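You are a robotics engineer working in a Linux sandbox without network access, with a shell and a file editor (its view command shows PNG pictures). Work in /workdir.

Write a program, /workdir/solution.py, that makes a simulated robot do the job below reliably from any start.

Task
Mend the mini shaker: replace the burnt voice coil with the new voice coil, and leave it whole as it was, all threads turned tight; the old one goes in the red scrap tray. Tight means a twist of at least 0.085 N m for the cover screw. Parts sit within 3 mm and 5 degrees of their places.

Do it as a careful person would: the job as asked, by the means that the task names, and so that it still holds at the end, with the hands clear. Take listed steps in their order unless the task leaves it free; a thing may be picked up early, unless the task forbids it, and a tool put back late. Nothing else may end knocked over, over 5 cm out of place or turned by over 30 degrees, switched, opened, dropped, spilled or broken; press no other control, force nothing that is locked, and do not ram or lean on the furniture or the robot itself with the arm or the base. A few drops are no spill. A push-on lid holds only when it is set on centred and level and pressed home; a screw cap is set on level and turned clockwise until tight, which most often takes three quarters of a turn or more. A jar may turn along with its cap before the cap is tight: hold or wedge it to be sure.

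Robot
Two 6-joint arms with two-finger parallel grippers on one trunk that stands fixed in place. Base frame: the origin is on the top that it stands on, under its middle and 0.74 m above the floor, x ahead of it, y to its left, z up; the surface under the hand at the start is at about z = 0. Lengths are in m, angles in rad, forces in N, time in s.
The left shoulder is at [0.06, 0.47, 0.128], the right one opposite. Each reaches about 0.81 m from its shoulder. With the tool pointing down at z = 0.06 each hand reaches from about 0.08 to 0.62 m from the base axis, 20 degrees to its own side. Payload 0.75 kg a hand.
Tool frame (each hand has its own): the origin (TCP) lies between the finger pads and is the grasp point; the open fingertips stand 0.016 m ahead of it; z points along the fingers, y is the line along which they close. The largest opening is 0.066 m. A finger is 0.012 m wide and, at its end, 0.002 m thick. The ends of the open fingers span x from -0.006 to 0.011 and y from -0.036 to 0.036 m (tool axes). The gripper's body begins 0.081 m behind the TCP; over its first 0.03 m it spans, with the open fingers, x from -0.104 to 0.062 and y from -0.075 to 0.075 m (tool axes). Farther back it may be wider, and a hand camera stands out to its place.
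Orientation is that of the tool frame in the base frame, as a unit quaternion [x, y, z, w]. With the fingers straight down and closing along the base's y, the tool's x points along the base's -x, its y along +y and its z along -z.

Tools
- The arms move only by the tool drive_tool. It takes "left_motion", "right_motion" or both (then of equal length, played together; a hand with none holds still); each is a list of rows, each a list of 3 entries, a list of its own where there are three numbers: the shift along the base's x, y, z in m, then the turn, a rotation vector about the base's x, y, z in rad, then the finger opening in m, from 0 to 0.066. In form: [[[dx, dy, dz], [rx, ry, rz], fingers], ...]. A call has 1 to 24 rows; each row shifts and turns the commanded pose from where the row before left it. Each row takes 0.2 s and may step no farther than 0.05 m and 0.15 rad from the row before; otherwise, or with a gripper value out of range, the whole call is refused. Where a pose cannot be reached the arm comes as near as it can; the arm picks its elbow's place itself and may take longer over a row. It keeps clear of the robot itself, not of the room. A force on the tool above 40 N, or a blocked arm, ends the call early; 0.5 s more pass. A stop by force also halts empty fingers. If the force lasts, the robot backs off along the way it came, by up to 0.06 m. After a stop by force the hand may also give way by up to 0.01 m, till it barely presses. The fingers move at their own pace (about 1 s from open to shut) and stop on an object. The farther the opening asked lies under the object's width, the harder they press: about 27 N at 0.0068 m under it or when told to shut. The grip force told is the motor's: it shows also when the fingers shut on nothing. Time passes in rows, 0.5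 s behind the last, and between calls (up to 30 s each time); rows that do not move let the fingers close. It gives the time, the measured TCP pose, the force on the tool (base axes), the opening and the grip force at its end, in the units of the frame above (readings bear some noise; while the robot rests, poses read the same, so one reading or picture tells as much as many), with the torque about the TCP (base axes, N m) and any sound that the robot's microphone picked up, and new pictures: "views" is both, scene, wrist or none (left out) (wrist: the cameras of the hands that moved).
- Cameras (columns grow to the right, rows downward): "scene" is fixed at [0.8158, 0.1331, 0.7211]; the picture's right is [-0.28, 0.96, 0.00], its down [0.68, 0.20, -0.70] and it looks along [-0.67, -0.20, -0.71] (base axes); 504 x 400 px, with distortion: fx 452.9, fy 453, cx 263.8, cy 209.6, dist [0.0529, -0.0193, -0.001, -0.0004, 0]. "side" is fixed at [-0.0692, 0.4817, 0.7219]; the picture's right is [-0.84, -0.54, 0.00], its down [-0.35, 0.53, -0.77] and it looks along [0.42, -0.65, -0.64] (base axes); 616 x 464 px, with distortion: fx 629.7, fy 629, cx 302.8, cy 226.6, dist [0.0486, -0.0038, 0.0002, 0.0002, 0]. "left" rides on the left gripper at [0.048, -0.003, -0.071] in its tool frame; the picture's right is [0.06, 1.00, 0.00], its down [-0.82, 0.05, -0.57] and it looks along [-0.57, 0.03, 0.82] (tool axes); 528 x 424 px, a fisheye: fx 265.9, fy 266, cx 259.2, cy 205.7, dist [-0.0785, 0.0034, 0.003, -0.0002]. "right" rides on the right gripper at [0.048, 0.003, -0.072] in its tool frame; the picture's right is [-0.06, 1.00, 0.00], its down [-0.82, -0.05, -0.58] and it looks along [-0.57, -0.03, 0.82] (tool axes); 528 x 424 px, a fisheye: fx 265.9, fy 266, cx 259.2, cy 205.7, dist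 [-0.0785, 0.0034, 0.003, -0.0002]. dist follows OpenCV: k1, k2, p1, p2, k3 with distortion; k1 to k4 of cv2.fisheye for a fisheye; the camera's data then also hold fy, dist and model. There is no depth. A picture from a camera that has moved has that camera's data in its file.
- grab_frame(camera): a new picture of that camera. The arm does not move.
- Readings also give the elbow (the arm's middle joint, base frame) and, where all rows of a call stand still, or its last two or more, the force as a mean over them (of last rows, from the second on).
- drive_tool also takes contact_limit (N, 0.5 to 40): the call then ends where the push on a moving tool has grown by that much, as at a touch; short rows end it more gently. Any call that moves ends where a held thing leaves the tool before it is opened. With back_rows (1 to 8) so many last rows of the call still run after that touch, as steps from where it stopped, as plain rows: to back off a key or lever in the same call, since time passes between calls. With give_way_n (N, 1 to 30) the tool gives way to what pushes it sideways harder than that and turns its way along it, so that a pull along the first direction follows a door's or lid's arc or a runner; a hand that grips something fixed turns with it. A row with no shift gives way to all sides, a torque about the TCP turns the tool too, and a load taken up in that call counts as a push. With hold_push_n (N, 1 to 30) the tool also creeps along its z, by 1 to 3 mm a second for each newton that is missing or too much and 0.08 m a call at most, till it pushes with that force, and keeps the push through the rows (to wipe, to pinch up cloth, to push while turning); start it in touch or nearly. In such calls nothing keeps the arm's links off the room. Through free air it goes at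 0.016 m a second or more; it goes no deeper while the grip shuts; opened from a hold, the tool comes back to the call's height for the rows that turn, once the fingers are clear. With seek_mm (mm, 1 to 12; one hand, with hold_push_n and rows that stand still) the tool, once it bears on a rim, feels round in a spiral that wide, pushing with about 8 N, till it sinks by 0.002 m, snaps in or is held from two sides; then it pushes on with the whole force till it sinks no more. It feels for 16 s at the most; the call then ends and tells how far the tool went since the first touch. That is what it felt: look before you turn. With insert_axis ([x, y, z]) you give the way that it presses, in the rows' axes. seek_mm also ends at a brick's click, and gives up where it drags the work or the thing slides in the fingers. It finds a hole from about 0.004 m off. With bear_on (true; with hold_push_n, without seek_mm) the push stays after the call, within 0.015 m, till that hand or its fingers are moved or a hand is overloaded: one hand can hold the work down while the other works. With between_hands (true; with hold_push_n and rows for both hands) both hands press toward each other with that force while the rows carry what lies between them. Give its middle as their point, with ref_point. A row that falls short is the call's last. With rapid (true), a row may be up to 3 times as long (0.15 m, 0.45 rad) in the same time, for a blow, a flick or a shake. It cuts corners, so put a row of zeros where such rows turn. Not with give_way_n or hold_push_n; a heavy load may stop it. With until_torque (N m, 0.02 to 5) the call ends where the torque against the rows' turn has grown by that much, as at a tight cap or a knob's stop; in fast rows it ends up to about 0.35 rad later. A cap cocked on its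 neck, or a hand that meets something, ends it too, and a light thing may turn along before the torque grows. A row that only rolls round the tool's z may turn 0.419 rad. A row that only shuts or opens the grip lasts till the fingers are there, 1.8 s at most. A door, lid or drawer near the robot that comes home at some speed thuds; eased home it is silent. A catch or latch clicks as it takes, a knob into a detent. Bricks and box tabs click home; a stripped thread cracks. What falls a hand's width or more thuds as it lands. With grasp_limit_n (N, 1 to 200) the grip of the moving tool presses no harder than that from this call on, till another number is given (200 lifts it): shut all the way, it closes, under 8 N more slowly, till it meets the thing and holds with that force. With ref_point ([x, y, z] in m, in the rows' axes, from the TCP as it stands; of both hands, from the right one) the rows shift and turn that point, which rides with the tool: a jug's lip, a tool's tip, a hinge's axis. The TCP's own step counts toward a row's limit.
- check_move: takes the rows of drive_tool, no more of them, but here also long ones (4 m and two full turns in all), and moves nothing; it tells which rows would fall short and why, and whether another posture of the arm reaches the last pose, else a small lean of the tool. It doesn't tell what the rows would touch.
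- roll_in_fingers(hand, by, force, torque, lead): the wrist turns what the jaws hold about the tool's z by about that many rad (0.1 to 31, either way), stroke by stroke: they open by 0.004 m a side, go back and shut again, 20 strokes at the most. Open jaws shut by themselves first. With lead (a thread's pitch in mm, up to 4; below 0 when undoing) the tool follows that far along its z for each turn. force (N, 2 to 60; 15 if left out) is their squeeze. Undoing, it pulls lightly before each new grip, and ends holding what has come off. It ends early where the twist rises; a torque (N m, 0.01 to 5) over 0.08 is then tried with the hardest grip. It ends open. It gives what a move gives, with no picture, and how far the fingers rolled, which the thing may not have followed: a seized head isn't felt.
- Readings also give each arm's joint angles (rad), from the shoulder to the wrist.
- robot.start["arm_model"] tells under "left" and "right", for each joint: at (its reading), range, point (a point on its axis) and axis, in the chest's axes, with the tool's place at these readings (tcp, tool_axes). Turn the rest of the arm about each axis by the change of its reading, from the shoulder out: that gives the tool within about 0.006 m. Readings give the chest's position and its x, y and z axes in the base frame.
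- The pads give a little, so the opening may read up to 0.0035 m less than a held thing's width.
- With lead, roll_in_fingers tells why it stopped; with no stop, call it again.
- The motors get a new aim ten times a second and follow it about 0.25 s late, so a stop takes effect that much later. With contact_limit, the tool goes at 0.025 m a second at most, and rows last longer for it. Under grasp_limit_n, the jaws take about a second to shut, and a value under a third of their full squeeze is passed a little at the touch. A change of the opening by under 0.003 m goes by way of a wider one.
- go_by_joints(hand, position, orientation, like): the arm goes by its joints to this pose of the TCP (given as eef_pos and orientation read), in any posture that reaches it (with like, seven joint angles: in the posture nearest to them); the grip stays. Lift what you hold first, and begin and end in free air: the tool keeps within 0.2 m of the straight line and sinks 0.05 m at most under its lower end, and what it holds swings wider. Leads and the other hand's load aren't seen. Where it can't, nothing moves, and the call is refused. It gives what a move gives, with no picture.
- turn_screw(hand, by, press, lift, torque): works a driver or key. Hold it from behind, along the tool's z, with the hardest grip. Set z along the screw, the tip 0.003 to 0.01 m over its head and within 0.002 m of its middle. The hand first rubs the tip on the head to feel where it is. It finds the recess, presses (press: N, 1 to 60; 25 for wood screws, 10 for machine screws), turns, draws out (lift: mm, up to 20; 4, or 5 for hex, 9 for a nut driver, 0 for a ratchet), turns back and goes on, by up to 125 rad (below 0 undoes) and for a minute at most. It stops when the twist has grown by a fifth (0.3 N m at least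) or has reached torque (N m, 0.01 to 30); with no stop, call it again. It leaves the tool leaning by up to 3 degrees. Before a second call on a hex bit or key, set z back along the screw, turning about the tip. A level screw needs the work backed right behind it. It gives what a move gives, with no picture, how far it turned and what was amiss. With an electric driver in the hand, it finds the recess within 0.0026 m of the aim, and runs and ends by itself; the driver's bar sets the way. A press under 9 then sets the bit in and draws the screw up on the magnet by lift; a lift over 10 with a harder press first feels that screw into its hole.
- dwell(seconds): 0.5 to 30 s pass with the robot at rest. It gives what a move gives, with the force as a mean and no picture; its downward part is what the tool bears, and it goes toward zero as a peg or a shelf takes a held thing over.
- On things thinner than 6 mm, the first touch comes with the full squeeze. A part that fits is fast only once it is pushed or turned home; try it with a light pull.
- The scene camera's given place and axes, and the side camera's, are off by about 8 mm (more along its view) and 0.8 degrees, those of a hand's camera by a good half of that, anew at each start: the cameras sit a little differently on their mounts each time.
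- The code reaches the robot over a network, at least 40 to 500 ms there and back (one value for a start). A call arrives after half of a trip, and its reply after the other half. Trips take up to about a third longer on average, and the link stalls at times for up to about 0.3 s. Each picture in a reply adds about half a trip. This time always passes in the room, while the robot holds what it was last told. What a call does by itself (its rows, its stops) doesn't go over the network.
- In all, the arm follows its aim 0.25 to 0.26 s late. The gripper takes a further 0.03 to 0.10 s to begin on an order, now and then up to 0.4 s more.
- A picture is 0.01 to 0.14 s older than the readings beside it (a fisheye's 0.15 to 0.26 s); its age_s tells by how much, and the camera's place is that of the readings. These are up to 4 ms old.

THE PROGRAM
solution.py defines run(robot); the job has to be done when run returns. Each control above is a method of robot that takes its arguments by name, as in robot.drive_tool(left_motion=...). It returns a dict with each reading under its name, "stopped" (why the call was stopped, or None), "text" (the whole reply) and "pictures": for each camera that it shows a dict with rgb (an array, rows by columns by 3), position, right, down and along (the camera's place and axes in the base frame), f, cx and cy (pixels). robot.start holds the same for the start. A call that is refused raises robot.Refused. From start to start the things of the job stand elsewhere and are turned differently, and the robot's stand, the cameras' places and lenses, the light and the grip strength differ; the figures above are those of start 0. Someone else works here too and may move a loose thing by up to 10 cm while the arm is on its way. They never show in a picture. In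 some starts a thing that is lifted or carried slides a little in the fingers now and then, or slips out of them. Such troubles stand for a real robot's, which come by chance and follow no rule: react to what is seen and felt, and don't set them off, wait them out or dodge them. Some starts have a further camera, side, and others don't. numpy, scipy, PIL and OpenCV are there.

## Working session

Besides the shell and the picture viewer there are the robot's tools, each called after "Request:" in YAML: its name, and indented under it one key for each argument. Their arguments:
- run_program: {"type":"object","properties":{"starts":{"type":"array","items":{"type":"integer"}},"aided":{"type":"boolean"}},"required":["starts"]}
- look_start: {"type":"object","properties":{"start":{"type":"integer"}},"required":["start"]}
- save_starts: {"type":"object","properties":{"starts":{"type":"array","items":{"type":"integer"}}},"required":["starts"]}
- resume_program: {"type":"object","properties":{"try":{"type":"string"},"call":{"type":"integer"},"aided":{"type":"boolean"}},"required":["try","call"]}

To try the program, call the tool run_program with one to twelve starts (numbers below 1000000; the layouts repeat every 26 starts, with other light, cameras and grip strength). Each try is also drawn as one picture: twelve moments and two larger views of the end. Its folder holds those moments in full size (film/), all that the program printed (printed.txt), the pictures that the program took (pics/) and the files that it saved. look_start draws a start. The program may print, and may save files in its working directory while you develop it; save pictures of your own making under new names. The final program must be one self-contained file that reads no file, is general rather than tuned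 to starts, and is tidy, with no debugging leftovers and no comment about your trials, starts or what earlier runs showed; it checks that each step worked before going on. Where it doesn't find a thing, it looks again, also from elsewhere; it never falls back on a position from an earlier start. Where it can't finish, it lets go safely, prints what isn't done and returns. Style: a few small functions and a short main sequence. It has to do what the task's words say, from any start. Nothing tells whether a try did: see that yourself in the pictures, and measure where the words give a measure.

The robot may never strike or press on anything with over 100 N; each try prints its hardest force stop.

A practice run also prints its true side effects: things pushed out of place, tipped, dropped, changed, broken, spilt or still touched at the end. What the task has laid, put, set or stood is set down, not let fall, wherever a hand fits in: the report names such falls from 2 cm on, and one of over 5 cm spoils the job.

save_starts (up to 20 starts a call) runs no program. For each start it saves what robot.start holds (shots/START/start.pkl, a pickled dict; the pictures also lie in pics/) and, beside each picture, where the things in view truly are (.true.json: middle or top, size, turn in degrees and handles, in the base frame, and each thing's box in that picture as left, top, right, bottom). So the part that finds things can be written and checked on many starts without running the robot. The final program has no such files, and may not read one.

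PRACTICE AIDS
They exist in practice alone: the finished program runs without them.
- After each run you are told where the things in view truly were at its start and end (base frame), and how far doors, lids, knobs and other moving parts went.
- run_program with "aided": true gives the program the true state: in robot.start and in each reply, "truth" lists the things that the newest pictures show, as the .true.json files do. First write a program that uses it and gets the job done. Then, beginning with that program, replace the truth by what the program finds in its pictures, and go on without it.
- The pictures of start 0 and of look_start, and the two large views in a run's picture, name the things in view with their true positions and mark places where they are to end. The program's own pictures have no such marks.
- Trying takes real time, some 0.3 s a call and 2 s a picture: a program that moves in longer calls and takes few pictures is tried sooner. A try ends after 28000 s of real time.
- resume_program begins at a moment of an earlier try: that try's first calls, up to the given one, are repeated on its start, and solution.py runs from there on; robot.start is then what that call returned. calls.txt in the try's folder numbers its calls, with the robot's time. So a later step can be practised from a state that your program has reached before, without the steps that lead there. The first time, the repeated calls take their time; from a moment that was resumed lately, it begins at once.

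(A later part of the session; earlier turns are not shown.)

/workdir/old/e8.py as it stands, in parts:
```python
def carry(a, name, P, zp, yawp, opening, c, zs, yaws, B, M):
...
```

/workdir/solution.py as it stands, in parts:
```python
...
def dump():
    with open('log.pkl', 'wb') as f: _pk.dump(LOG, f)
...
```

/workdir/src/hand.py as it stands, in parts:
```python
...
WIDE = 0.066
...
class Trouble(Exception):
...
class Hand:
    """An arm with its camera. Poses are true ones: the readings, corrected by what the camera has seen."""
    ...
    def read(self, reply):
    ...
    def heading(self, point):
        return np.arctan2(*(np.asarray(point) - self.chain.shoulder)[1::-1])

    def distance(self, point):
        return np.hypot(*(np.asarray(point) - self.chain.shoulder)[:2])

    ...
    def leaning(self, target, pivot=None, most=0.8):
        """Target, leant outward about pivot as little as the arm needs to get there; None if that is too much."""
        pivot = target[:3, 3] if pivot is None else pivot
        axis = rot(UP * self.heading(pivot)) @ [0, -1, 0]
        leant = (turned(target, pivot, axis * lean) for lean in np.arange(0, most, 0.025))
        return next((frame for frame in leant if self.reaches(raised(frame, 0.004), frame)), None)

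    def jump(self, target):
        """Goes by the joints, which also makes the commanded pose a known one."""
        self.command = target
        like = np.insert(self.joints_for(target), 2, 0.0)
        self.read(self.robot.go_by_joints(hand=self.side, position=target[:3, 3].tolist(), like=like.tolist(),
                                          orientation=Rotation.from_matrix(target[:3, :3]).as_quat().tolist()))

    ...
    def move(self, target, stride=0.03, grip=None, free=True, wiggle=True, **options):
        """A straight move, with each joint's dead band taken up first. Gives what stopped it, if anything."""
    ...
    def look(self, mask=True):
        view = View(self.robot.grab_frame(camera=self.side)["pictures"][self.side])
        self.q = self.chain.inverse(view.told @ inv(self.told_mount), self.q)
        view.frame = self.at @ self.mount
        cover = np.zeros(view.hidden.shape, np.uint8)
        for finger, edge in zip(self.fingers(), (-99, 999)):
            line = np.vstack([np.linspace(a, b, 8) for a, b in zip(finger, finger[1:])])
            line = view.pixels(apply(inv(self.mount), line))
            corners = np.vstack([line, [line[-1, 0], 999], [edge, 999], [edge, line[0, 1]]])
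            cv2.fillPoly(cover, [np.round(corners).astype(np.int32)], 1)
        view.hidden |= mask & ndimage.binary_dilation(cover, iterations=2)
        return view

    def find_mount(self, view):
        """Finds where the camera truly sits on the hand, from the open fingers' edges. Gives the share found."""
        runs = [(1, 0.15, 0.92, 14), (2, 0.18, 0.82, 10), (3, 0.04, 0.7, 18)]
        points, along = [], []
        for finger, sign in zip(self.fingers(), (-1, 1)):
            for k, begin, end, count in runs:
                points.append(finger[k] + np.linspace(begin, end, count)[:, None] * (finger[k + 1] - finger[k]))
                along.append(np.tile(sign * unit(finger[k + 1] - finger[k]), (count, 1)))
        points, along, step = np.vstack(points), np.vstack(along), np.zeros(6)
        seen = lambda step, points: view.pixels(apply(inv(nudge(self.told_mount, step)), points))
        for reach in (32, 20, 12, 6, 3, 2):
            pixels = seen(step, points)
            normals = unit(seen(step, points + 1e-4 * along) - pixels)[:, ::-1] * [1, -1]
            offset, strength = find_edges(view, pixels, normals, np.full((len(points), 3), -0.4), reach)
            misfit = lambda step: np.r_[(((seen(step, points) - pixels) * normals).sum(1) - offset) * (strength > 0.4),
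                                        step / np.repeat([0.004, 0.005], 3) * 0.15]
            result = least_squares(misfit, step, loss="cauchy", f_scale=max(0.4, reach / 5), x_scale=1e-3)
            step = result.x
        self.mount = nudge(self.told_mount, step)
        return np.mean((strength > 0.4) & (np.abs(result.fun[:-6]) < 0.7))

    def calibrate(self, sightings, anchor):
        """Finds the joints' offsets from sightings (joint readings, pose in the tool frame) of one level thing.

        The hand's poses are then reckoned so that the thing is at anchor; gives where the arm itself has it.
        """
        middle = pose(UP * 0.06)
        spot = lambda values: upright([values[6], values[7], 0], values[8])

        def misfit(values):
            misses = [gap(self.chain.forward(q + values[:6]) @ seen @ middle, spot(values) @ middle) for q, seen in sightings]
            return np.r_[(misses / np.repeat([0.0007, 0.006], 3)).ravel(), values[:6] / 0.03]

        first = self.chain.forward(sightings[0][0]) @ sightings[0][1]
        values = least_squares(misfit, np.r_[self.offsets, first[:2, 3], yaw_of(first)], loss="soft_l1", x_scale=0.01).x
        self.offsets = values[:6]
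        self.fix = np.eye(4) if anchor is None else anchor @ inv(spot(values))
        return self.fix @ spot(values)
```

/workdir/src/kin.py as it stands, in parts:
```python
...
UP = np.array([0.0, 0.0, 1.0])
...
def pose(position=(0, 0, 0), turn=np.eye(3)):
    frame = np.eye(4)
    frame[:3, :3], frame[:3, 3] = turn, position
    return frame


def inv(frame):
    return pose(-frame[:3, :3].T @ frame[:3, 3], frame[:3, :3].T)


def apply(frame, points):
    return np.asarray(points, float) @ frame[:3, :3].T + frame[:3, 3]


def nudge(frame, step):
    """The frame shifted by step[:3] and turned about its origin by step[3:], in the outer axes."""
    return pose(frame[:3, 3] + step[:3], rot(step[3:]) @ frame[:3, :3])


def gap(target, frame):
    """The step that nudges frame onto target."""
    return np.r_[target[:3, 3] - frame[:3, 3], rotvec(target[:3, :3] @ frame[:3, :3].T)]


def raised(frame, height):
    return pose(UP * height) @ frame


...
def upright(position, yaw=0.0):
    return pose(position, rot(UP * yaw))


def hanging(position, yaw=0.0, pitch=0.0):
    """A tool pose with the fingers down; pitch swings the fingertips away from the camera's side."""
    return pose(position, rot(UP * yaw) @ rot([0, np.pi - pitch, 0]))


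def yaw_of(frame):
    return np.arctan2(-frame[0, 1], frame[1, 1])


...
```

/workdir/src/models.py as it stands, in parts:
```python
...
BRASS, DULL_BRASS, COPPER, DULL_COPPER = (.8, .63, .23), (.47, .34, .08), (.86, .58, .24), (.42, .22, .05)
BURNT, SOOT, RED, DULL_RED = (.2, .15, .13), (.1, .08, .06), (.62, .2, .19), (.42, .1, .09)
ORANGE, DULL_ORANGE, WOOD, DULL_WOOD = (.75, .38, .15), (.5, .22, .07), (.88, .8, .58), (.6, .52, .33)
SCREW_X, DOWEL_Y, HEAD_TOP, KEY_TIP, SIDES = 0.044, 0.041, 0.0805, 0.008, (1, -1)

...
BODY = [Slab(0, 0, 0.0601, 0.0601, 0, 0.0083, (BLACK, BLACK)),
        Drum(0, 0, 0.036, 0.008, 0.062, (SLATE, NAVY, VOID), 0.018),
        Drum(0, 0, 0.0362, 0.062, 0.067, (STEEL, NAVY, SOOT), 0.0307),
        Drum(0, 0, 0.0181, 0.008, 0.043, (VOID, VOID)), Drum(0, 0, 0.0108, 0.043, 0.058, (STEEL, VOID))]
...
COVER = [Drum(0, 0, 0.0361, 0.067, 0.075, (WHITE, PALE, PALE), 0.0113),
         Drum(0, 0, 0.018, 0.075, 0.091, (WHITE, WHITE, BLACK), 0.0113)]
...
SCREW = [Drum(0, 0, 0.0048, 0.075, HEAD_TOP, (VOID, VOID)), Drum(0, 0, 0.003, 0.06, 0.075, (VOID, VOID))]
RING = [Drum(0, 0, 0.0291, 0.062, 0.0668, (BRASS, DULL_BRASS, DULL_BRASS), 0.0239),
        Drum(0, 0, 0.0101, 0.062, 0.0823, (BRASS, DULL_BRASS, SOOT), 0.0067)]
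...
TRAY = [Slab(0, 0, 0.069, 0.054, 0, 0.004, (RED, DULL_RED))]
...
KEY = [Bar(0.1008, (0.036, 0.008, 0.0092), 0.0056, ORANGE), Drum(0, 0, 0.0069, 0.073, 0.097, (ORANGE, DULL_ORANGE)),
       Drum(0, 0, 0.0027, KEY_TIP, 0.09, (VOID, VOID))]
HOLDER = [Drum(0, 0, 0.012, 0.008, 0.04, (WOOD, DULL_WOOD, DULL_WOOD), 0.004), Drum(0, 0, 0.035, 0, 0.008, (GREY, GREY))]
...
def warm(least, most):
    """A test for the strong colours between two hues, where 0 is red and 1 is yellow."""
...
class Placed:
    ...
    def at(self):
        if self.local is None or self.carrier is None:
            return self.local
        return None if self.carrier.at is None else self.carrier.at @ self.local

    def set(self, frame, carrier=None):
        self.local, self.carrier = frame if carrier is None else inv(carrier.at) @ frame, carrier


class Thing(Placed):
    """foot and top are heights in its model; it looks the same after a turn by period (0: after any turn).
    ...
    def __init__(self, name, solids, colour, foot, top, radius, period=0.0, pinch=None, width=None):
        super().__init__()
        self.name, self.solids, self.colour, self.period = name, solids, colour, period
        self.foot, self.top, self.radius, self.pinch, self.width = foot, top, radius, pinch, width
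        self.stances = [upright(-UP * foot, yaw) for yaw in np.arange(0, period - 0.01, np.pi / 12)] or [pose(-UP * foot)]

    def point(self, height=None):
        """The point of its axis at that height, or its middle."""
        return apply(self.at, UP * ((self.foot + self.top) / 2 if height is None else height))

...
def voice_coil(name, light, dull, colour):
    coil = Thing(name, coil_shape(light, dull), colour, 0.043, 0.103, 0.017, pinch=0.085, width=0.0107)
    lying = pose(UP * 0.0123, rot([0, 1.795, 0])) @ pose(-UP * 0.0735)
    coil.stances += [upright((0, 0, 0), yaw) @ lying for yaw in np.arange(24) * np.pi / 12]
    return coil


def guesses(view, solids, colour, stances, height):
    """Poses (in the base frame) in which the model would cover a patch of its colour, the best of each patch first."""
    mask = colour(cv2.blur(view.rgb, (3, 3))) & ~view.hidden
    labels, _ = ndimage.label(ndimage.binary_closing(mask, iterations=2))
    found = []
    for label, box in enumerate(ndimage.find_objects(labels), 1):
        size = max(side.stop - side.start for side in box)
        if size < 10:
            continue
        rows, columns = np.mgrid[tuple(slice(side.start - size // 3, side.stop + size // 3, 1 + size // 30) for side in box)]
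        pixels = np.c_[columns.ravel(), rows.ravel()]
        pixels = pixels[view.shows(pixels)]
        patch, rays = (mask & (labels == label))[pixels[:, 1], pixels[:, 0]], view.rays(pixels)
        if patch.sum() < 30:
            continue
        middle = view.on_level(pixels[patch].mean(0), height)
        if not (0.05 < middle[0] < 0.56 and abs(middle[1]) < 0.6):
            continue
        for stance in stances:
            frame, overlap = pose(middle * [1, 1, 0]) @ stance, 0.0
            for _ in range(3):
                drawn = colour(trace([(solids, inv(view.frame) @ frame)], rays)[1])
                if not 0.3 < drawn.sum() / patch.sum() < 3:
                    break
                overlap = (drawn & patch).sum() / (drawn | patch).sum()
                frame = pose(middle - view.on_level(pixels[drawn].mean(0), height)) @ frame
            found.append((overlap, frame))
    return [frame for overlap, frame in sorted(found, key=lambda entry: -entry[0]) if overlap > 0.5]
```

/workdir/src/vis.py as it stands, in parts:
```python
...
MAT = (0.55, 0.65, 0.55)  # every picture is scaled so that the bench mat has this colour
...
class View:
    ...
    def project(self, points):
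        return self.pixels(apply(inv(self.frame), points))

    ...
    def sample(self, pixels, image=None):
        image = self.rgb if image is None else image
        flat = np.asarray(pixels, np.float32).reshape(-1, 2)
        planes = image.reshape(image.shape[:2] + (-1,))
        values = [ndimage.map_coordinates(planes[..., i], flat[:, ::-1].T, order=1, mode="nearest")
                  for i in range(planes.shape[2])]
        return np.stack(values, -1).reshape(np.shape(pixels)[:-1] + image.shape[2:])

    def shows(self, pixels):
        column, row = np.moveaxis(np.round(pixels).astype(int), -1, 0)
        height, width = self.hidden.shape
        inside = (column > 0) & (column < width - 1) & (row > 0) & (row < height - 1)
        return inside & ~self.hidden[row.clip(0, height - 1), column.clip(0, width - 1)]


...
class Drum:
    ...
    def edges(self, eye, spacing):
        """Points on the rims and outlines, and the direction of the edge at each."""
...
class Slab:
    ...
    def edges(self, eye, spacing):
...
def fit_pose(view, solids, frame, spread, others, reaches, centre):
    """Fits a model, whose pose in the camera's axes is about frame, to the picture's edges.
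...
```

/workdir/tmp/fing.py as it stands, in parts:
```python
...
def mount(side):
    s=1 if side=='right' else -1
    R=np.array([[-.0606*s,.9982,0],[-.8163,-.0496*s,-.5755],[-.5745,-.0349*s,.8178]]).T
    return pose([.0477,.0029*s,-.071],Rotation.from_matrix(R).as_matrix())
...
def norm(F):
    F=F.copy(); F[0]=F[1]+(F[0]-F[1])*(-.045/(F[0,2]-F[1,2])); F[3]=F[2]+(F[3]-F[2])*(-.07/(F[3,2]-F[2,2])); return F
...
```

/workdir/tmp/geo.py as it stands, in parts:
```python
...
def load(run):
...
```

```bash
cd /workdir && cat > src/bench.py <<'E'


# ---------------------------------------------------------------- finding things and getting about

ROUGH = np.array([0.012, 0.012, 0.012, 0.06, 0.06, 0.15])  # how far off a pose may be before a picture is fitted
FRESH = np.array([0.005, 0.005, 0.003, 0.02, 0.02, 0.08])
CLOSE = np.array([0.0015, 0.0015, 0.0007, 0.003, 0.003, 0.02])
SLID = np.array([0.004, 0.0007, 0.003, 0.02, 0.06, 0.03])  # likewise, in the fingers and in the tool's axes
LOOKOUTS = [(0.2, 0.4), (0.37, 0.36), (0.37, 0.13), (0.2, 0.13)]  # for the left hand; the first is also its rest
GROUND = np.moveaxis(np.mgrid[0.05:0.48:0.005, -0.5:0.5:0.005, 0:1][..., 0], 0, -1)


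def vantage(hand, point, distance, swing=0.0, pitch=0.0):
    """A tool pose from which the hand's camera has the point in plain view."""
    back = hand.mount[:3, 3] + distance * np.array([-0.26, 0, 0.966])
    return hand.leaning(hanging(point, hand.heading(point) + swing, pitch) @ pose(-back), point)


def lookout(hand, x, y):
    return hanging([x, y * np.sign(hand.chain.shoulder[1]), 0.25])


def bare_mat(view):
    """Which cells of GROUND show as bare mat."""
    pixels = view.project(GROUND)
    shade = view.sample(pixels, cv2.blur(view.rgb, (3, 3))) / MAT
    plain = (shade.max(-1) < 1.13 * shade.min(-1)) & (shade[..., 1] > 0.45)
    return view.shows(pixels) & (plain | (view.sample(pixels, view.glare.astype(np.float32)) > 0.5))


class Bench:
    """The two hands, and what they have seen of the things."""

    def __init__(self, robot):
        self.right, self.left = self.hands = [Hand(robot, side) for side in ("right", "left")]
        self.shaker = Thing("shaker", BODY, dark, 0.0, 0.076, 0.085, np.pi)
        self.cover = Thing("cover", COVER, white, 0.067, 0.091, 0.054, np.pi, pinch=0.0855, width=0.0355)
        self.ring = Thing("flexure ring", RING, warm(0.62, 0.95), 0.062, 0.0823, 0.03, np.pi / 3, 0.077, 0.0181)
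        self.old_coil = voice_coil("burnt coil", BURNT, SOOT, dark)
        self.new_coil = voice_coil("new coil", COPPER, DULL_COPPER, warm(0.15, 0.9))
        self.tray = Thing("scrap tray", TRAY, warm(-0.3, 0.2), 0.0, 0.03, 0.09, np.pi)
        self.key = Thing("hex key", KEY, warm(0.2, 0.6), 0.0, 0.11, 0.037, np.pi, pinch=0.1005, width=0.0148)
        self.holder = Thing("key's holder", HOLDER, None, 0.0, 0.04, 0.012)
        self.screws = [Thing("cover screw", SCREW, dark, 0.06, HEAD_TOP, 0.005) for _ in SIDES]
        for part in (self.cover, self.ring, self.old_coil):
            part.local, part.carrier = np.eye(4), self.shaker
        for screw, side in zip(self.screws, SIDES):
            screw.local, screw.carrier = pose([side * SCREW_X, 0, 0]), self.cover
        self.holder.local, self.holder.carrier = np.eye(4), self.key
        self.things = [self.shaker, self.cover, self.ring, self.old_coil, self.new_coil, self.tray, self.key,
                       self.holder] + self.screws
        self.busy, self.bare = None, None

    def whole(self, thing):
        """What is fitted as one with the thing: the shaker has its cover while that sits on it."""
        return [thing] + [self.cover] * (thing is self.shaker and self.cover.carrier is thing)

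    def fit(self, view, thing, frame, spread, axes=np.eye(3)):
        """The thing's pose near frame as the picture has it, and the share of its edges that show there."""
        camera, whole = inv(view.frame), self.whole(thing)
        others = [(other.solids, camera @ other.at) for other in self.things if other.at is not None and other not in whole]
        middle = apply(frame, UP * thing.middle)
        reach = np.clip(2 * spread[:3].max() * view.focal[0] / np.linalg.norm(middle - view.frame[:3, 3]), 4, 16)
        fitted, share = fit_pose(view, sum((part.solids for part in whole), []), camera @ frame, spread, others,
                                 np.geomspace(reach, 2, 3 + int(reach > 8)).tolist() + [2], inv(frame) @ pose(middle, axes))
        return view.frame @ fitted, share

    def track(self, view, thing, spread=FRESH, axes=np.eye(3)):
        """Whether the thing shows about where it was; if so, its pose is put right."""
        if thing.at is None:
            return False
        frame, share = self.fit(view, thing, thing.at, spread, axes)
        if share > FOUND:
            thing.set(frame, thing.carrier)
        return share > FOUND

    def spot(self, view, thing, spread=FRESH):
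        """Whether the thing shows anywhere in the picture; if so, its pose is put right."""
        frames = guesses(view, sum((part.solids for part in self.whole(thing)), []), thing)
        frames = [frame for frame in frames if not self.taken(frame, thing)][:4]
        frame, share = max((self.fit(view, thing, frame, spread) for frame in frames), key=lambda fit: fit[1], default=(None, 0))
        if share > FOUND:
            if thing.period and thing.at is not None:
                frame = frame @ upright((0, 0, 0), thing.period * round((yaw_of(thing.at) - yaw_of(frame)) / thing.period))
            thing.set(frame)
        return share > FOUND

    def taken(self, frame, thing):
        """Whether another loose thing is known to stand there."""
        others = [other for other in self.things if other is not thing and other.carrier is None and other.at is not None]
        return any(np.hypot(*(other.point() - apply(frame, UP * thing.middle))[:2]) < 0.025 for other in others)

    def go(self, hand, target, grip=None):
        """Takes the hand to target, over whatever stands in the way and with the other hand at rest."""
        if self.busy not in (None, hand):
            self.rest(self.busy)
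        self.busy = hand
        if target is None:
            raise Trouble(f"a place is out of the {hand.side} hand's reach")
        step = gap(target, hand.at)
        if np.hypot(*step[:2]) > 0.012 or np.linalg.norm(step[3:]) > 0.2:
            height = self.headroom(hand, target)
            for frame, opening in ((hand.at, None), (target, grip)):
                if frame[2, 3] < height - 0.003:
                    hand.move(hand.leaning(raised(frame, height - frame[2, 3])), grip=opening, wiggle=False)
        hand.move(target, grip=grip)

    def rest(self, hand):
        self.busy = hand
        self.go(hand, lookout(hand, *LOOKOUTS[0]))
        self.busy = None

    def headroom(self, hand, target):
        """How high the tool has to pass on its way to target."""
        held = [thing for thing in self.things if thing.carrier is hand]
        if not held:
            return 0.145
        way, top = np.linspace(hand.at[:2, 3], target[:2, 3], 20), 0.04
        for thing in self.things:
            if thing.at is not None and hand not in (thing.carrier, getattr(thing.carrier, "carrier", None)) \
                    and np.linalg.norm(way - thing.point()[:2], axis=1).min() < thing.radius + 0.09:
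                top = max(top, thing.point(thing.top)[2])
        return top + 0.02 + hand.at[2, 3] - min(held[0].point(held[0].foot)[2], hand.at[2, 3] - 0.017)

    def views(self, hands):
        """Pictures from each lookout of these hands in turn."""
        for hand in hands:
            for place in LOOKOUTS:
                self.go(hand, lookout(hand, *place), WIDE)
                yield hand.look()

    def nearest(self, thing):
        return sorted(self.hands, key=lambda hand: hand.distance(thing.point()))

    def find(self, thing, hand=None):
        """Gets a good look at the thing, seeking it over the bench if it isn't where it was. Gives that picture."""
        lookouts = self.views(self.hands if thing.at is None else self.nearest(thing))
        swings = (0.0, 0.9, -0.9) * (thing.at is not None)
        while True:
            for swing in swings:
                looker = hand or self.nearest(thing)[0]
                self.go(looker, vantage(looker, thing.point(thing.top), 0.12 + thing.radius / 2, swing), WIDE)
                view = looker.look()
                if self.track(view, thing):
                    return view
                if self.spot(view, thing) and swing == swings[-1]:
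                    swings += (0.0,)
            if not any(self.spot(view, thing) for view in lookouts):
                raise Trouble(f"the {thing.name} can't be found")
            swings = (0.0, 0.9)

    def survey(self):
        """Looks over the whole bench, for the loose things and for bare mat."""
        self.bare, missing = np.zeros(GROUND.shape[:2], bool), [self.key, self.tray, self.new_coil]
        for view in self.views(self.hands):
            self.bare |= bare_mat(view)
            missing = [thing for thing in missing if not self.spot(view, thing)]

    def wake(self):
        """Finds the shaker, and each hand's own errors from pictures of it."""
        for hand in self.hands:
            hand.jump(lookout(hand, *LOOKOUTS[0]))
        if not any(self.spot(view, self.shaker, ROUGH) for view in self.views(self.hands)):
            raise Trouble("the shaker can't be found")
        anchor = None
        for hand in self.nearest(self.shaker):
            anchor = self.calibrate(hand, anchor)

    def calibrate(self, hand, anchor):
        sightings, mounts = [], []
        for stand in [(0.25, 0, 0), (0.26, 0, 0.5), (0.19, 1.2, 0), (0.19, -1.2, 0), (0.16, 0, 0)] * 2:
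            self.go(hand, vantage(hand, self.shaker.point(0.07), *stand), WIDE)
            view = hand.look(mask=False)
            mounts.append(hand.find_mount(view))
            hand.mount = max(mounts, key=lambda found: found[1])[0]
            hand.mask(view)
            if (sightings and self.track(view, self.shaker, 2 * FRESH)) or self.spot(view, self.shaker, ROUGH):
                sightings.append((hand.q, inv(view.frame) @ self.shaker.at))
                self.shaker.set(hand.calibrate(sightings, anchor))
            if len(sightings) == 5:
                return self.shaker.at
        raise Trouble(f"the {hand.side} hand's camera can't make out the shaker")
E
python3 - <<'E'
s=open('/workdir/src/hand.py').read()
s=s.replace('''        view.frame = self.at @ self.mount
        cover = np.zeros''','''        return self.mask(view) if mask else view

    def mask(self, view):
        """Gives the picture its true pose, and marks what the fingers hide."""
        view.frame = self.at @ self.mount
        cover = np.zeros''')
s=s.replace("view.hidden |= mask & ndimage","view.hidden |= ndimage")
s=s.replace('''"""Finds where the camera truly sits on the hand, from the open fingers' edges. Gives the share found."""''','''"""Where the camera truly sits on the hand, from the open fingers' edges; and the share of them found."""''')
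s=s.replace('''        self.mount = nudge(self.told_mount, step)
        return np.mean(''','''        return nudge(self.told_mount, step), np.mean(''')
s=s.replace("(joint readings, pose in the tool frame)","(joint readings, pose in the camera's axes)")
s=s.replace("        middle = pose(UP * 0.06)\n","        middle, sightings = pose(UP * 0.06), [(q, self.mount @ seen) for q, seen in sightings]\n")
s=s.replace("The hand's poses are then reckoned so that the thing is at anchor; gives where the arm itself has it.","With an anchor, the hand's poses are then reckoned so that the thing stands there. Gives the thing's pose.")
open('/workdir/src/hand.py','w').write(s)
s=open('/workdir/src/models.py').read()
s=s.replace('''        self.stances = [upright(-UP''','''        self.middle = (foot + top) / 2
        self.stances = [upright(-UP''')
s=s.replace("UP * ((self.foot + self.top) / 2 if height is None else height)","UP * (self.middle if height is None else height)")
s=s.replace('def guesses(view, solids, colour, stances, height):','def guesses(view, solids, thing):')
s=s.replace('''"""Poses (in the base frame) in which the model would cover a patch of its colour, the best of each patch first."""
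    mask = colour(''','''"""Poses in which the thing, standing on the bench, would just cover a patch of its colour; the best first."""
    colour, height = thing.colour, (thing.top - thing.foot) / 2
    mask = colour(''')
s=s.replace("for stance in stances:","for stance in thing.stances:")
s=s.replace("SCREW_X, DOWEL_Y, HEAD_TOP, KEY_TIP, SIDES =","FOUND = 0.6  # a thing is there if more than this share of its edges show\nSCREW_X, DOWEL_Y, HEAD_TOP, KEY_TIP, SIDES =")
open('/workdir/src/models.py','w').write(s)
E
cat > src/dev.py <<'E'


# ---- development logging
import pickle as _pk, time as _time, traceback as _tb
np.set_printoptions(precision=2, suppress=True, linewidth=180)
LOG = []; DEV = {}
def say(*a):
    r = DEV.get('spy')
    with open('say.txt', 'a') as f: print('[%d %.0f]' % (r.n, r.t) if r else '', *a, file=f)
def mm(g): return np.r_[g[:3]*1e3, np.degrees(g[3:])].round(1)
class Spy:
    def __init__(s, robot):
        s._r = robot; s.start = robot.start; s.Refused = robot.Refused; s.n = 0; s.t = 0; s.truth = robot.start.get('truth', []); DEV['spy'] = s
    def __getattr__(s, name):
        f = getattr(s._r, name)
        def call(*a, **k):
            s.n += 1; r = f(*a, **k); s.t = r.get('time', s.t)
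            LOG.append(dict(name=name, args=k, n=s.n, reply={x: y for x, y in r.items() if x != 'pictures'}))
            if r.get('truth'): s.truth = r['truth']
            if r.get('stopped'): say('STOPPED', r['stopped'])
            snd = [l for l in r.get('text', '').split('\n') if 'sound' in l.lower() or 'heard' in l.lower()]
            if snd: say('SOUND', snd)
            return r
        return call
def truth(name): return [(np.round(np.array(t['centre'])*1e3).tolist(), t['yaw'], t['tilt']) for t in DEV['spy'].truth if t['name'] == name and 'centre' in t]
def _snap(b): return [(t.name, None if t.at is None else t.at.copy()) for t in b.things]
_look = Hand.look
def _looked(self, *a, **k):
    v = _look(self, *a, **k); v.n = DEV['spy'].n + DEV.get('base', 0)
    LOG.append(dict(name='look', n=v.n, side=self.side, at=self.at, mount=self.mount, width=self.width, things=_snap(DEV['bench']))); return v
Hand.look = _looked
_fit = Bench.fit
def _fitted(self, view, thing, frame, spread, *a, **k):
    f, share = _fit(self, view, thing, frame, spread, *a, **k); m = pose(UP * thing.middle)
    LOG.append(dict(name='fit', n=view.n, thing=thing.name, before=frame, after=f, share=share, spread=spread, view=view.frame, whole=len(self.whole(thing)), things=_snap(self)))
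    say('  fit', thing.name, '%.2f' % share, 'at', (apply(f, UP*thing.middle)*1e3).round(1), 'yaw %.0f tilt %.1f' % (np.degrees(yaw_of(f)), np.degrees(np.arccos(min(1, f[2,2])))), 'moved', mm(gap(f @ m, frame @ m)))
    return f, share
Bench.fit = _fitted
_init = Bench.__init__
def _inited(self, robot): DEV['bench'] = self; _init(self, robot)
Bench.__init__ = _inited
def keep(tag):
    b = DEV['bench']; robots = [h.robot for h in b.hands]; replies = [h.reply for h in b.hands]
    for h in b.hands: h.robot = None; h.reply = {x: y for x, y in h.reply.items() if x != 'pictures'}
    objs = b.hands + b.things
    enc = lambda v: ('ref', objs.index(v)) if any(v is o for o in objs) else v
    st = dict(objs=[{k: enc(v) for k, v in o.__dict__.items() if k not in ('robot', 'chain', 'solids', 'colour', 'stances')} for o in objs],
              bench={k: enc(v) for k, v in b.__dict__.items() if k in ('busy', 'bare')}, start={k: v for k, v in DEV['start'].items() if k != 'truth'}, n=DEV['spy'].n + DEV.get('base', 0))
    _pk.dump(st, open(f'state_{tag}.pkl', 'wb')); say('KEPT', tag, st['n'])
    for h, r, p in zip(b.hands, robots, replies): h.robot, h.reply = r, p
def back(robot, path):
    st = _pk.load(open(path, 'rb')); robot.start = DEV['start'] = st['start']; b = Bench(robot); objs = b.hands + b.things; DEV['base'] = st['n']
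    dec = lambda v: objs[v[1]] if isinstance(v, tuple) and len(v) == 2 and isinstance(v[0], str) and v[0] == 'ref' else v
    for o, d in zip(objs, st['objs']): o.__dict__.update({k: dec(v) for k, v in d.items() if k not in ('foot', 'top', 'radius', 'pinch', 'middle') and not (k == 'width' and isinstance(o, Thing))})
    b.__dict__.update({k: dec(v) for k, v in st['bench'].items()})
    return b
def dev(main):
    def run(robot):
        DEV['start'] = robot.start; t0 = _time.process_time()
        try: main(Spy(robot))
        except Exception: say(_tb.format_exc()); print(_tb.format_exc()[-600:])
        finally:
            say('END cpu %.0f' % (_time.process_time() - t0)); _pk.dump(LOG, open('log.pkl', 'wb'))
    return run
E
cat > b.sh <<'E'
#!/bin/bash
cd /workdir/src; cat kin.py vis.py models.py hand.py bench.py $(ls carry.py screws.py main.py 2>/dev/null) dev.py "$@" > ../solution.py; python3 -m py_compile ../solution.py
E
mkdir -p old2; mv src/e?.py src/ex.py src/x1.py old2/
cat > src/t1.py <<'E'
@dev
def run(robot):
    b = Bench(robot); b.wake()
    for h in b.hands: say(h.side, h.offsets*1e3, mm(gap(h.fix, np.eye(4))), mm(gap(h.mount, h.told_mount)))
    b.survey(); keep('surveyed')
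    for t in (b.key, b.new_coil, b.tray):
        b.find(t); say('FOUND', t.name, t.point()*1e3, np.degrees([yaw_of(t.at), t.tilt]))
    b.find(b.shaker); say('FOUND shaker', b.shaker.point()*1e3, np.degrees(yaw_of(b.shaker.at)))
E
./b.sh t1.py
```

```text
mv: cannot stat 'src/ex.py': No such file or directory
```

Request:
run_program:
  starts: [2,3,5,8]

```text
start 2: the program ran to its end; ended at 102 s after 40 calls; force stops 0; side effects: none; picture: runs/024_start2/film.png
truly, at the start (base frame, m): mini shaker body middle [0.306, -0.099, 0.038], turned -134.0 degrees; new voice coil middle [0.218, -0.283, 0.012], turned 170.0 degrees; flexure ring middle [0.306, -0.099, 0.072], turned -134.0 degrees; shaker cover middle [0.306, -0.099, 0.079], turned -134.0 degrees; cover screw middle [0.337, -0.067, 0.07], turned -134.0 degrees; cover screw middle [0.276, -0.131, 0.07], turned -134.0 degrees; burnt voice coil middle [0.306, -0.099, 0.074], turned -134.0 degrees; red scrap tray top [0.342, 0.258, 0.004], turned -86.0 degrees; red scrap tray middle [0.342, 0.258, 0.015], turned -86.0 degrees; t-handle hex key middle [0.379, -0.379, 0.059], turned 4.0 degrees; spares board middle [0.357, -0.34, 0.02], turned -86.0 degrees; shaker leaflet middle [0.58, -0.046, 0.133], turned -88.0 degrees; blue shop towel middle [0.35, 0.438, 0.016], its own corners [[0.361, 0.476, 0.001], [0.429, 0.432, 0.019], [0.403, 0.453, 0.019], [0.229, 0.484, 0.001]], 29% lying open; red shop towel middle [0.62, 0.306, 0.023], its own corners [[0.692, 0.294, 0.011], [0.677, 0.224, 0.001], [0.648, 0.249, 0.02], [0.576, 0.405, 0.001]], 21% lying open
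truly, at the end (base frame, m): mini shaker body middle [0.306, -0.099, 0.038], turned -134.0 degrees; new voice coil middle [0.218, -0.283, 0.012], turned 170.0 degrees; flexure ring middle [0.306, -0.099, 0.072], turned -134.0 degrees; shaker cover middle [0.306, -0.099, 0.079], turned -134.0 degrees; cover screw middle [0.337, -0.067, 0.07], turned -134.0 degrees; cover screw middle [0.276, -0.131, 0.07], turned -134.0 degrees; burnt voice coil middle [0.306, -0.099, 0.074], turned -134.0 degrees; red scrap tray top [0.342, 0.258, 0.004], turned -86.0 degrees; t-handle hex key middle [0.379, -0.379, 0.059], turned 4.0 degrees; shaker leaflet middle [0.58, -0.046, 0.133], turned -88.0 degrees; spares board middle [0.357, -0.34, 0.02], turned -86.0 degrees; red plug middle [0.219, -0.572, 0.007], turned 90.0 degrees; yellow plug middle [0.219, -0.596, 0.007], turned 90.0 degrees; green plug middle [0.219, -0.62, 0.007], turned 90.0 degrees; blue plug middle [0.219, -0.64, 0.007], turned -90.0 degrees; white plug middle [0.219, -0.668, 0.007], turned 90.0 degrees
Traceback (most recent call last):
  File "solution.py", line 948, in run
    try: main(Spy(robot))
         ~~~~^^^^^^^^^^^^
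  File "solution.py", line 955, in run
    b = Bench(robot); b.wake()
                      ~~~~~~^^
  File "solution.py", line 873, in wake
    anchor = self.calibrate(hand, anchor)
  File "solution.py", line 888, in calibrate
    raise Trouble(f"the {hand.side} hand's camera can't make out the shaker")
<run_path>.Trouble: the left hand's camera can't make out the shaker

start 3: the program ran to its end; ended at 61 s after 29 calls; force stops 0; side effects: none; picture: runs/024_start3/film.png
truly, at the start (base frame, m): mini shaker body middle [0.316, -0.108, 0.038], turned -53.0 degrees; new voice coil middle [0.318, -0.187, 0.016], turned 8.0 degrees; flexure ring middle [0.316, -0.108, 0.072], turned -53.0 degrees; shaker cover middle [0.316, -0.108, 0.079], turned -53.0 degrees; cover screw middle [0.289, -0.073, 0.07], turned -53.0 degrees; cover screw middle [0.343, -0.143, 0.07], turned -53.0 degrees; burnt voice coil middle [0.316, -0.108, 0.074], turned -53.0 degrees; red scrap tray top [0.242, 0.074, 0.004], turned -173.0 degrees; red scrap tray middle [0.242, 0.074, 0.015], turned -173.0 degrees; shaker leaflet middle [0.571, -0.011, 0.133], turned -90.0 degrees; t-handle hex key middle [0.318, -0.366, 0.059], turned 5.0 degrees; spares board middle [0.295, -0.328, 0.02], turned -85.0 degrees; red shop towel middle [0.57, 0.356, 0.023], its own corners [[0.642, 0.344, 0.011], [0.627, 0.274, 0.001], [0.598, 0.299, 0.02], [0.526, 0.455, 0.001]], 21% lying open; orange t-shirt middle [0.571, -0.377, 0.03], its own corners (two of the hem, then the upper outer ends) [[0.539, -0.388, 0.009], [0.564, -0.395, 0.001], [0.629, -0.463, 0.001], [0.544, -0.277, 0.002]], the middle of its top edge [0.614, -0.36, 0.002], 22% lying open; red plug middle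 [0.169, -0.522, 0.007], turned 90.0 degrees
truly, at the end (base frame, m): mini shaker body middle [0.316, -0.108, 0.038], turned -53.0 degrees; new voice coil middle [0.318, -0.187, 0.016], turned 8.0 degrees; flexure ring middle [0.316, -0.108, 0.072], turned -53.0 degrees; shaker cover middle [0.316, -0.108, 0.079], turned -53.0 degrees; cover screw middle [0.289, -0.073, 0.07], turned -53.0 degrees; cover screw middle [0.343, -0.143, 0.07], turned -53.0 degrees; burnt voice coil middle [0.316, -0.108, 0.074], turned -53.0 degrees; red scrap tray top [0.242, 0.074, 0.004], turned -173.0 degrees; red scrap tray middle [0.242, 0.074, 0.015], turned -173.0 degrees; t-handle hex key middle [0.318, -0.366, 0.059], turned 5.0 degrees; spares board middle [0.295, -0.328, 0.02], turned -85.0 degrees; shaker leaflet middle [0.571, -0.011, 0.133], turned -90.0 degrees; blue shop towel middle [0.3, 0.488, 0.016], its own corners [[0.311, 0.526, 0.001], [0.379, 0.483, 0.019], [0.353, 0.503, 0.019], [0.179, 0.534, 0.001]], 29% lying open; orange t-shirt middle [0.571, -0.377, 0.03], its own corners (two of the hem, then the upper outer ends) [[0.539, -0.388, 0.009], [0.564, -0.395, 0.001], [0.629, -0.463, 0.001], [0.544, -0.277, 0.002]], the middle of its top edge [0.614, -0.36, 0.002], 22% lying open; red lead middle [0.412, -0.521, 0.003]; red shop towel middle [0.57, 0.356, 0.023], its own corners [[0.642, 0.344, 0.011], [0.627, 0.274, 0.001], [0.598, 0.299, 0.02], [0.526, 0.455, 0.001]], 21% lying open
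Traceback (most recent call last):
  File "solution.py", line 948, in run
    try: main(Spy(robot))
         ~~~~^^^^^^^^^^^^
  File "solution.py", line 955, in run
    b = Bench(robot); b.wake()
                      ~~~~~~^^
  File "solution.py", line 873, in wake
    anchor = self.calibrate(hand, anchor)
  File "solution.py", line 888, in calibrate
    raise Trouble(f"the {hand.side} hand's camera can't make out the shaker")
<run_path>.Trouble: the right hand's camera can't make out the shaker

start 5: the program ran to its end; ended at 46 s after 22 calls; force stops 0; side effects: none; picture: runs/024_start5/film.png
truly, at the start (base frame, m): mini shaker body middle [0.359, -0.158, 0.038], turned -99.0 degrees; new voice coil middle [0.361, -0.045, 0.031], turned -100.0 degrees; flexure ring middle [0.359, -0.158, 0.072], turned -99.0 degrees; shaker cover middle [0.359, -0.158, 0.079], turned -99.0 degrees; cover screw middle [0.366, -0.114, 0.07], turned -99.0 degrees; cover screw middle [0.352, -0.201, 0.07], turned -99.0 degrees; burnt voice coil middle [0.359, -0.158, 0.074], turned -99.0 degrees; red scrap tray top [0.379, 0.267, 0.004], turned -76.0 degrees; t-handle hex key middle [0.359, -0.428, 0.059], turned -1.0 degrees; spares board middle [0.34, -0.388, 0.02], turned -91.0 degrees; red scrap tray middle [0.379, 0.267, 0.015], turned -76.0 degrees; orange t-shirt middle [0.621, -0.427, 0.03], its own corners (two of the hem, then the upper outer ends) [[0.589, -0.438, 0.009], [0.614, -0.445, 0.001], [0.679, -0.513, 0.001], [0.594, -0.327, 0.002]], the middle of its top edge [0.664, -0.41, 0.002], 22% lying open; shaker leaflet middle [0.595, -0.076, 0.133], turned -88.0 degrees; red lead middle [0.462, -0.571, 0.003]; yellow lead middle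 [0.462, -0.595, 0.003]; green lead middle [0.462, -0.618, 0.003]
truly, at the end (base frame, m): mini shaker body middle [0.359, -0.158, 0.038], turned -99.0 degrees; new voice coil middle [0.361, -0.045, 0.031], turned -100.0 degrees; flexure ring middle [0.359, -0.158, 0.072], turned -99.0 degrees; shaker cover middle [0.359, -0.158, 0.079], turned -99.0 degrees; cover screw middle [0.366, -0.114, 0.07], turned -99.0 degrees; cover screw middle [0.352, -0.201, 0.07], turned -99.0 degrees; burnt voice coil middle [0.359, -0.158, 0.074], turned -99.0 degrees; red scrap tray top [0.379, 0.267, 0.004], turned -76.0 degrees; t-handle hex key middle [0.359, -0.428, 0.059], turned -1.0 degrees; spares board middle [0.34, -0.388, 0.02], turned -91.0 degrees; shaker leaflet middle [0.595, -0.076, 0.133], turned -88.0 degrees; red plug middle [0.219, -0.572, 0.007], turned 90.0 degrees; yellow plug middle [0.219, -0.596, 0.007], turned 90.0 degrees; green plug middle [0.219, -0.62, 0.007], turned 90.0 degrees; blue plug middle [0.219, -0.64, 0.007], turned -90.0 degrees; white plug middle [0.219, -0.668, 0.007], turned 90.0 degrees
, in run
    try: main(Spy(robot))
         ~~~~^^^^^^^^^^^^
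  File "solution.py", line 955, in run
    b = Bench(robot); b.wake()
                      ~~~~~~^^
  File "solution.py", line 873, in wake
    anchor = self.calibrate(hand, anchor)
  File "solution.py", line 878, in calibrate
    self.go(hand, vantage(hand, self.shaker.point(0.07), *stand), WIDE)
    ~~~~~~~^^^^^^^^^^^^^^^^^^^^^^^^^^^^^^^^^^^^^^^^^^^^^^^^^^^^^^^^^^^^
  File "solution.py", line 805, in go
    raise Trouble(f"a place is out of the {hand.side} hand's reach")
<run_path>.Trouble: a place is out of the left hand's reach

start 8: the program ran to its end; ended at 44 s after 21 calls; force stops 0; side effects: none; picture: runs/024_start8/film.png
truly, at the start (base frame, m): mini shaker body middle [0.33, -0.09, 0.038], turned -58.0 degrees; new voice coil middle [0.356, -0.283, 0.039], turned 172.0 degrees; flexure ring middle [0.33, -0.09, 0.072], turned -58.0 degrees; shaker cover middle [0.33, -0.09, 0.079], turned -58.0 degrees; cover screw middle [0.307, -0.053, 0.07], turned -58.0 degrees; cover screw middle [0.354, -0.127, 0.07], turned -58.0 degrees; burnt voice coil middle [0.33, -0.09, 0.074], turned -58.0 degrees; red scrap tray top [0.258, 0.074, 0.004], turned -177.0 degrees; t-handle hex key middle [0.343, -0.394, 0.059], turned -6.0 degrees; red scrap tray middle [0.258, 0.074, 0.015], turned -177.0 degrees; spares board middle [0.328, -0.352, 0.02], turned -96.0 degrees; shaker leaflet middle [0.548, -0.024, 0.133], turned -92.0 degrees; orange t-shirt middle [0.571, -0.377, 0.03], its own corners (two of the hem, then the upper outer ends) [[0.539, -0.388, 0.009], [0.564, -0.395, 0.001], [0.629, -0.463, 0.001], [0.544, -0.277, 0.002]], the middle of its top edge [0.614, -0.36, 0.002], 22% lying open; red lead middle [0.412,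 -0.521, 0.003]; yellow lead middle [0.412, -0.544, 0.003]; green lead middle [0.412, -0.568, 0.003]
truly, at the end (base frame, m): mini shaker body middle [0.33, -0.09, 0.038], turned -58.0 degrees; new voice coil middle [0.356, -0.283, 0.039], turned 172.0 degrees; flexure ring middle [0.33, -0.09, 0.072], turned -58.0 degrees; shaker cover middle [0.33, -0.09, 0.079], turned -58.0 degrees; cover screw middle [0.307, -0.053, 0.07], turned -58.0 degrees; cover screw middle [0.354, -0.127, 0.07], turned -58.0 degrees; burnt voice coil middle [0.33, -0.09, 0.074], turned -58.0 degrees; red scrap tray top [0.258, 0.074, 0.004], turned -177.0 degrees; t-handle hex key middle [0.343, -0.394, 0.059], turned -6.0 degrees; blue shop towel middle [0.3, 0.488, 0.016], its own corners [[0.311, 0.526, 0.001], [0.379, 0.483, 0.019], [0.353, 0.503, 0.019], [0.179, 0.534, 0.001]], 29% lying open; spares board middle [0.328, -0.352, 0.02], turned -96.0 degrees; shaker leaflet middle [0.548, -0.024, 0.133], turned -92.0 degrees; red scrap tray middle [0.258, 0.074, 0.015], turned -177.0 degrees; orange t-shirt middle [0.571, -0.377, 0.03], its own corners (two of the hem, then the upper outer ends) [[0.539, -0.388, 0.009], [0.564, -0.395, 0.001], [0.629, -0.463, 0.001], [0.544, -0.277, 0.002]], the middle of its top edge [0.614, -0.36, 0.002], 22% lying open; red lead middle [0.412, -0.521, 0.003]; red plug middle [0.169, -0.522, 0.007], turned 90.0 degrees
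 in run
    try: main(Spy(robot))
         ~~~~^^^^^^^^^^^^
  File "solution.py", line 955, in run
    b = Bench(robot); b.wake()
                      ~~~~~~^^
  File "solution.py", line 873, in wake
    anchor = self.calibrate(hand, anchor)
  File "solution.py", line 878, in calibrate
    self.go(hand, vantage(hand, self.shaker.point(0.07), *stand), WIDE)
    ~~~~~~~^^^^^^^^^^^^^^^^^^^^^^^^^^^^^^^^^^^^^^^^^^^^^^^^^^^^^^^^^^^^
  File "solution.py", line 805, in go
    raise Trouble(f"a place is out of the {hand.side} hand's reach")
<run_path>.Trouble: a place is out of the right hand's reach
```

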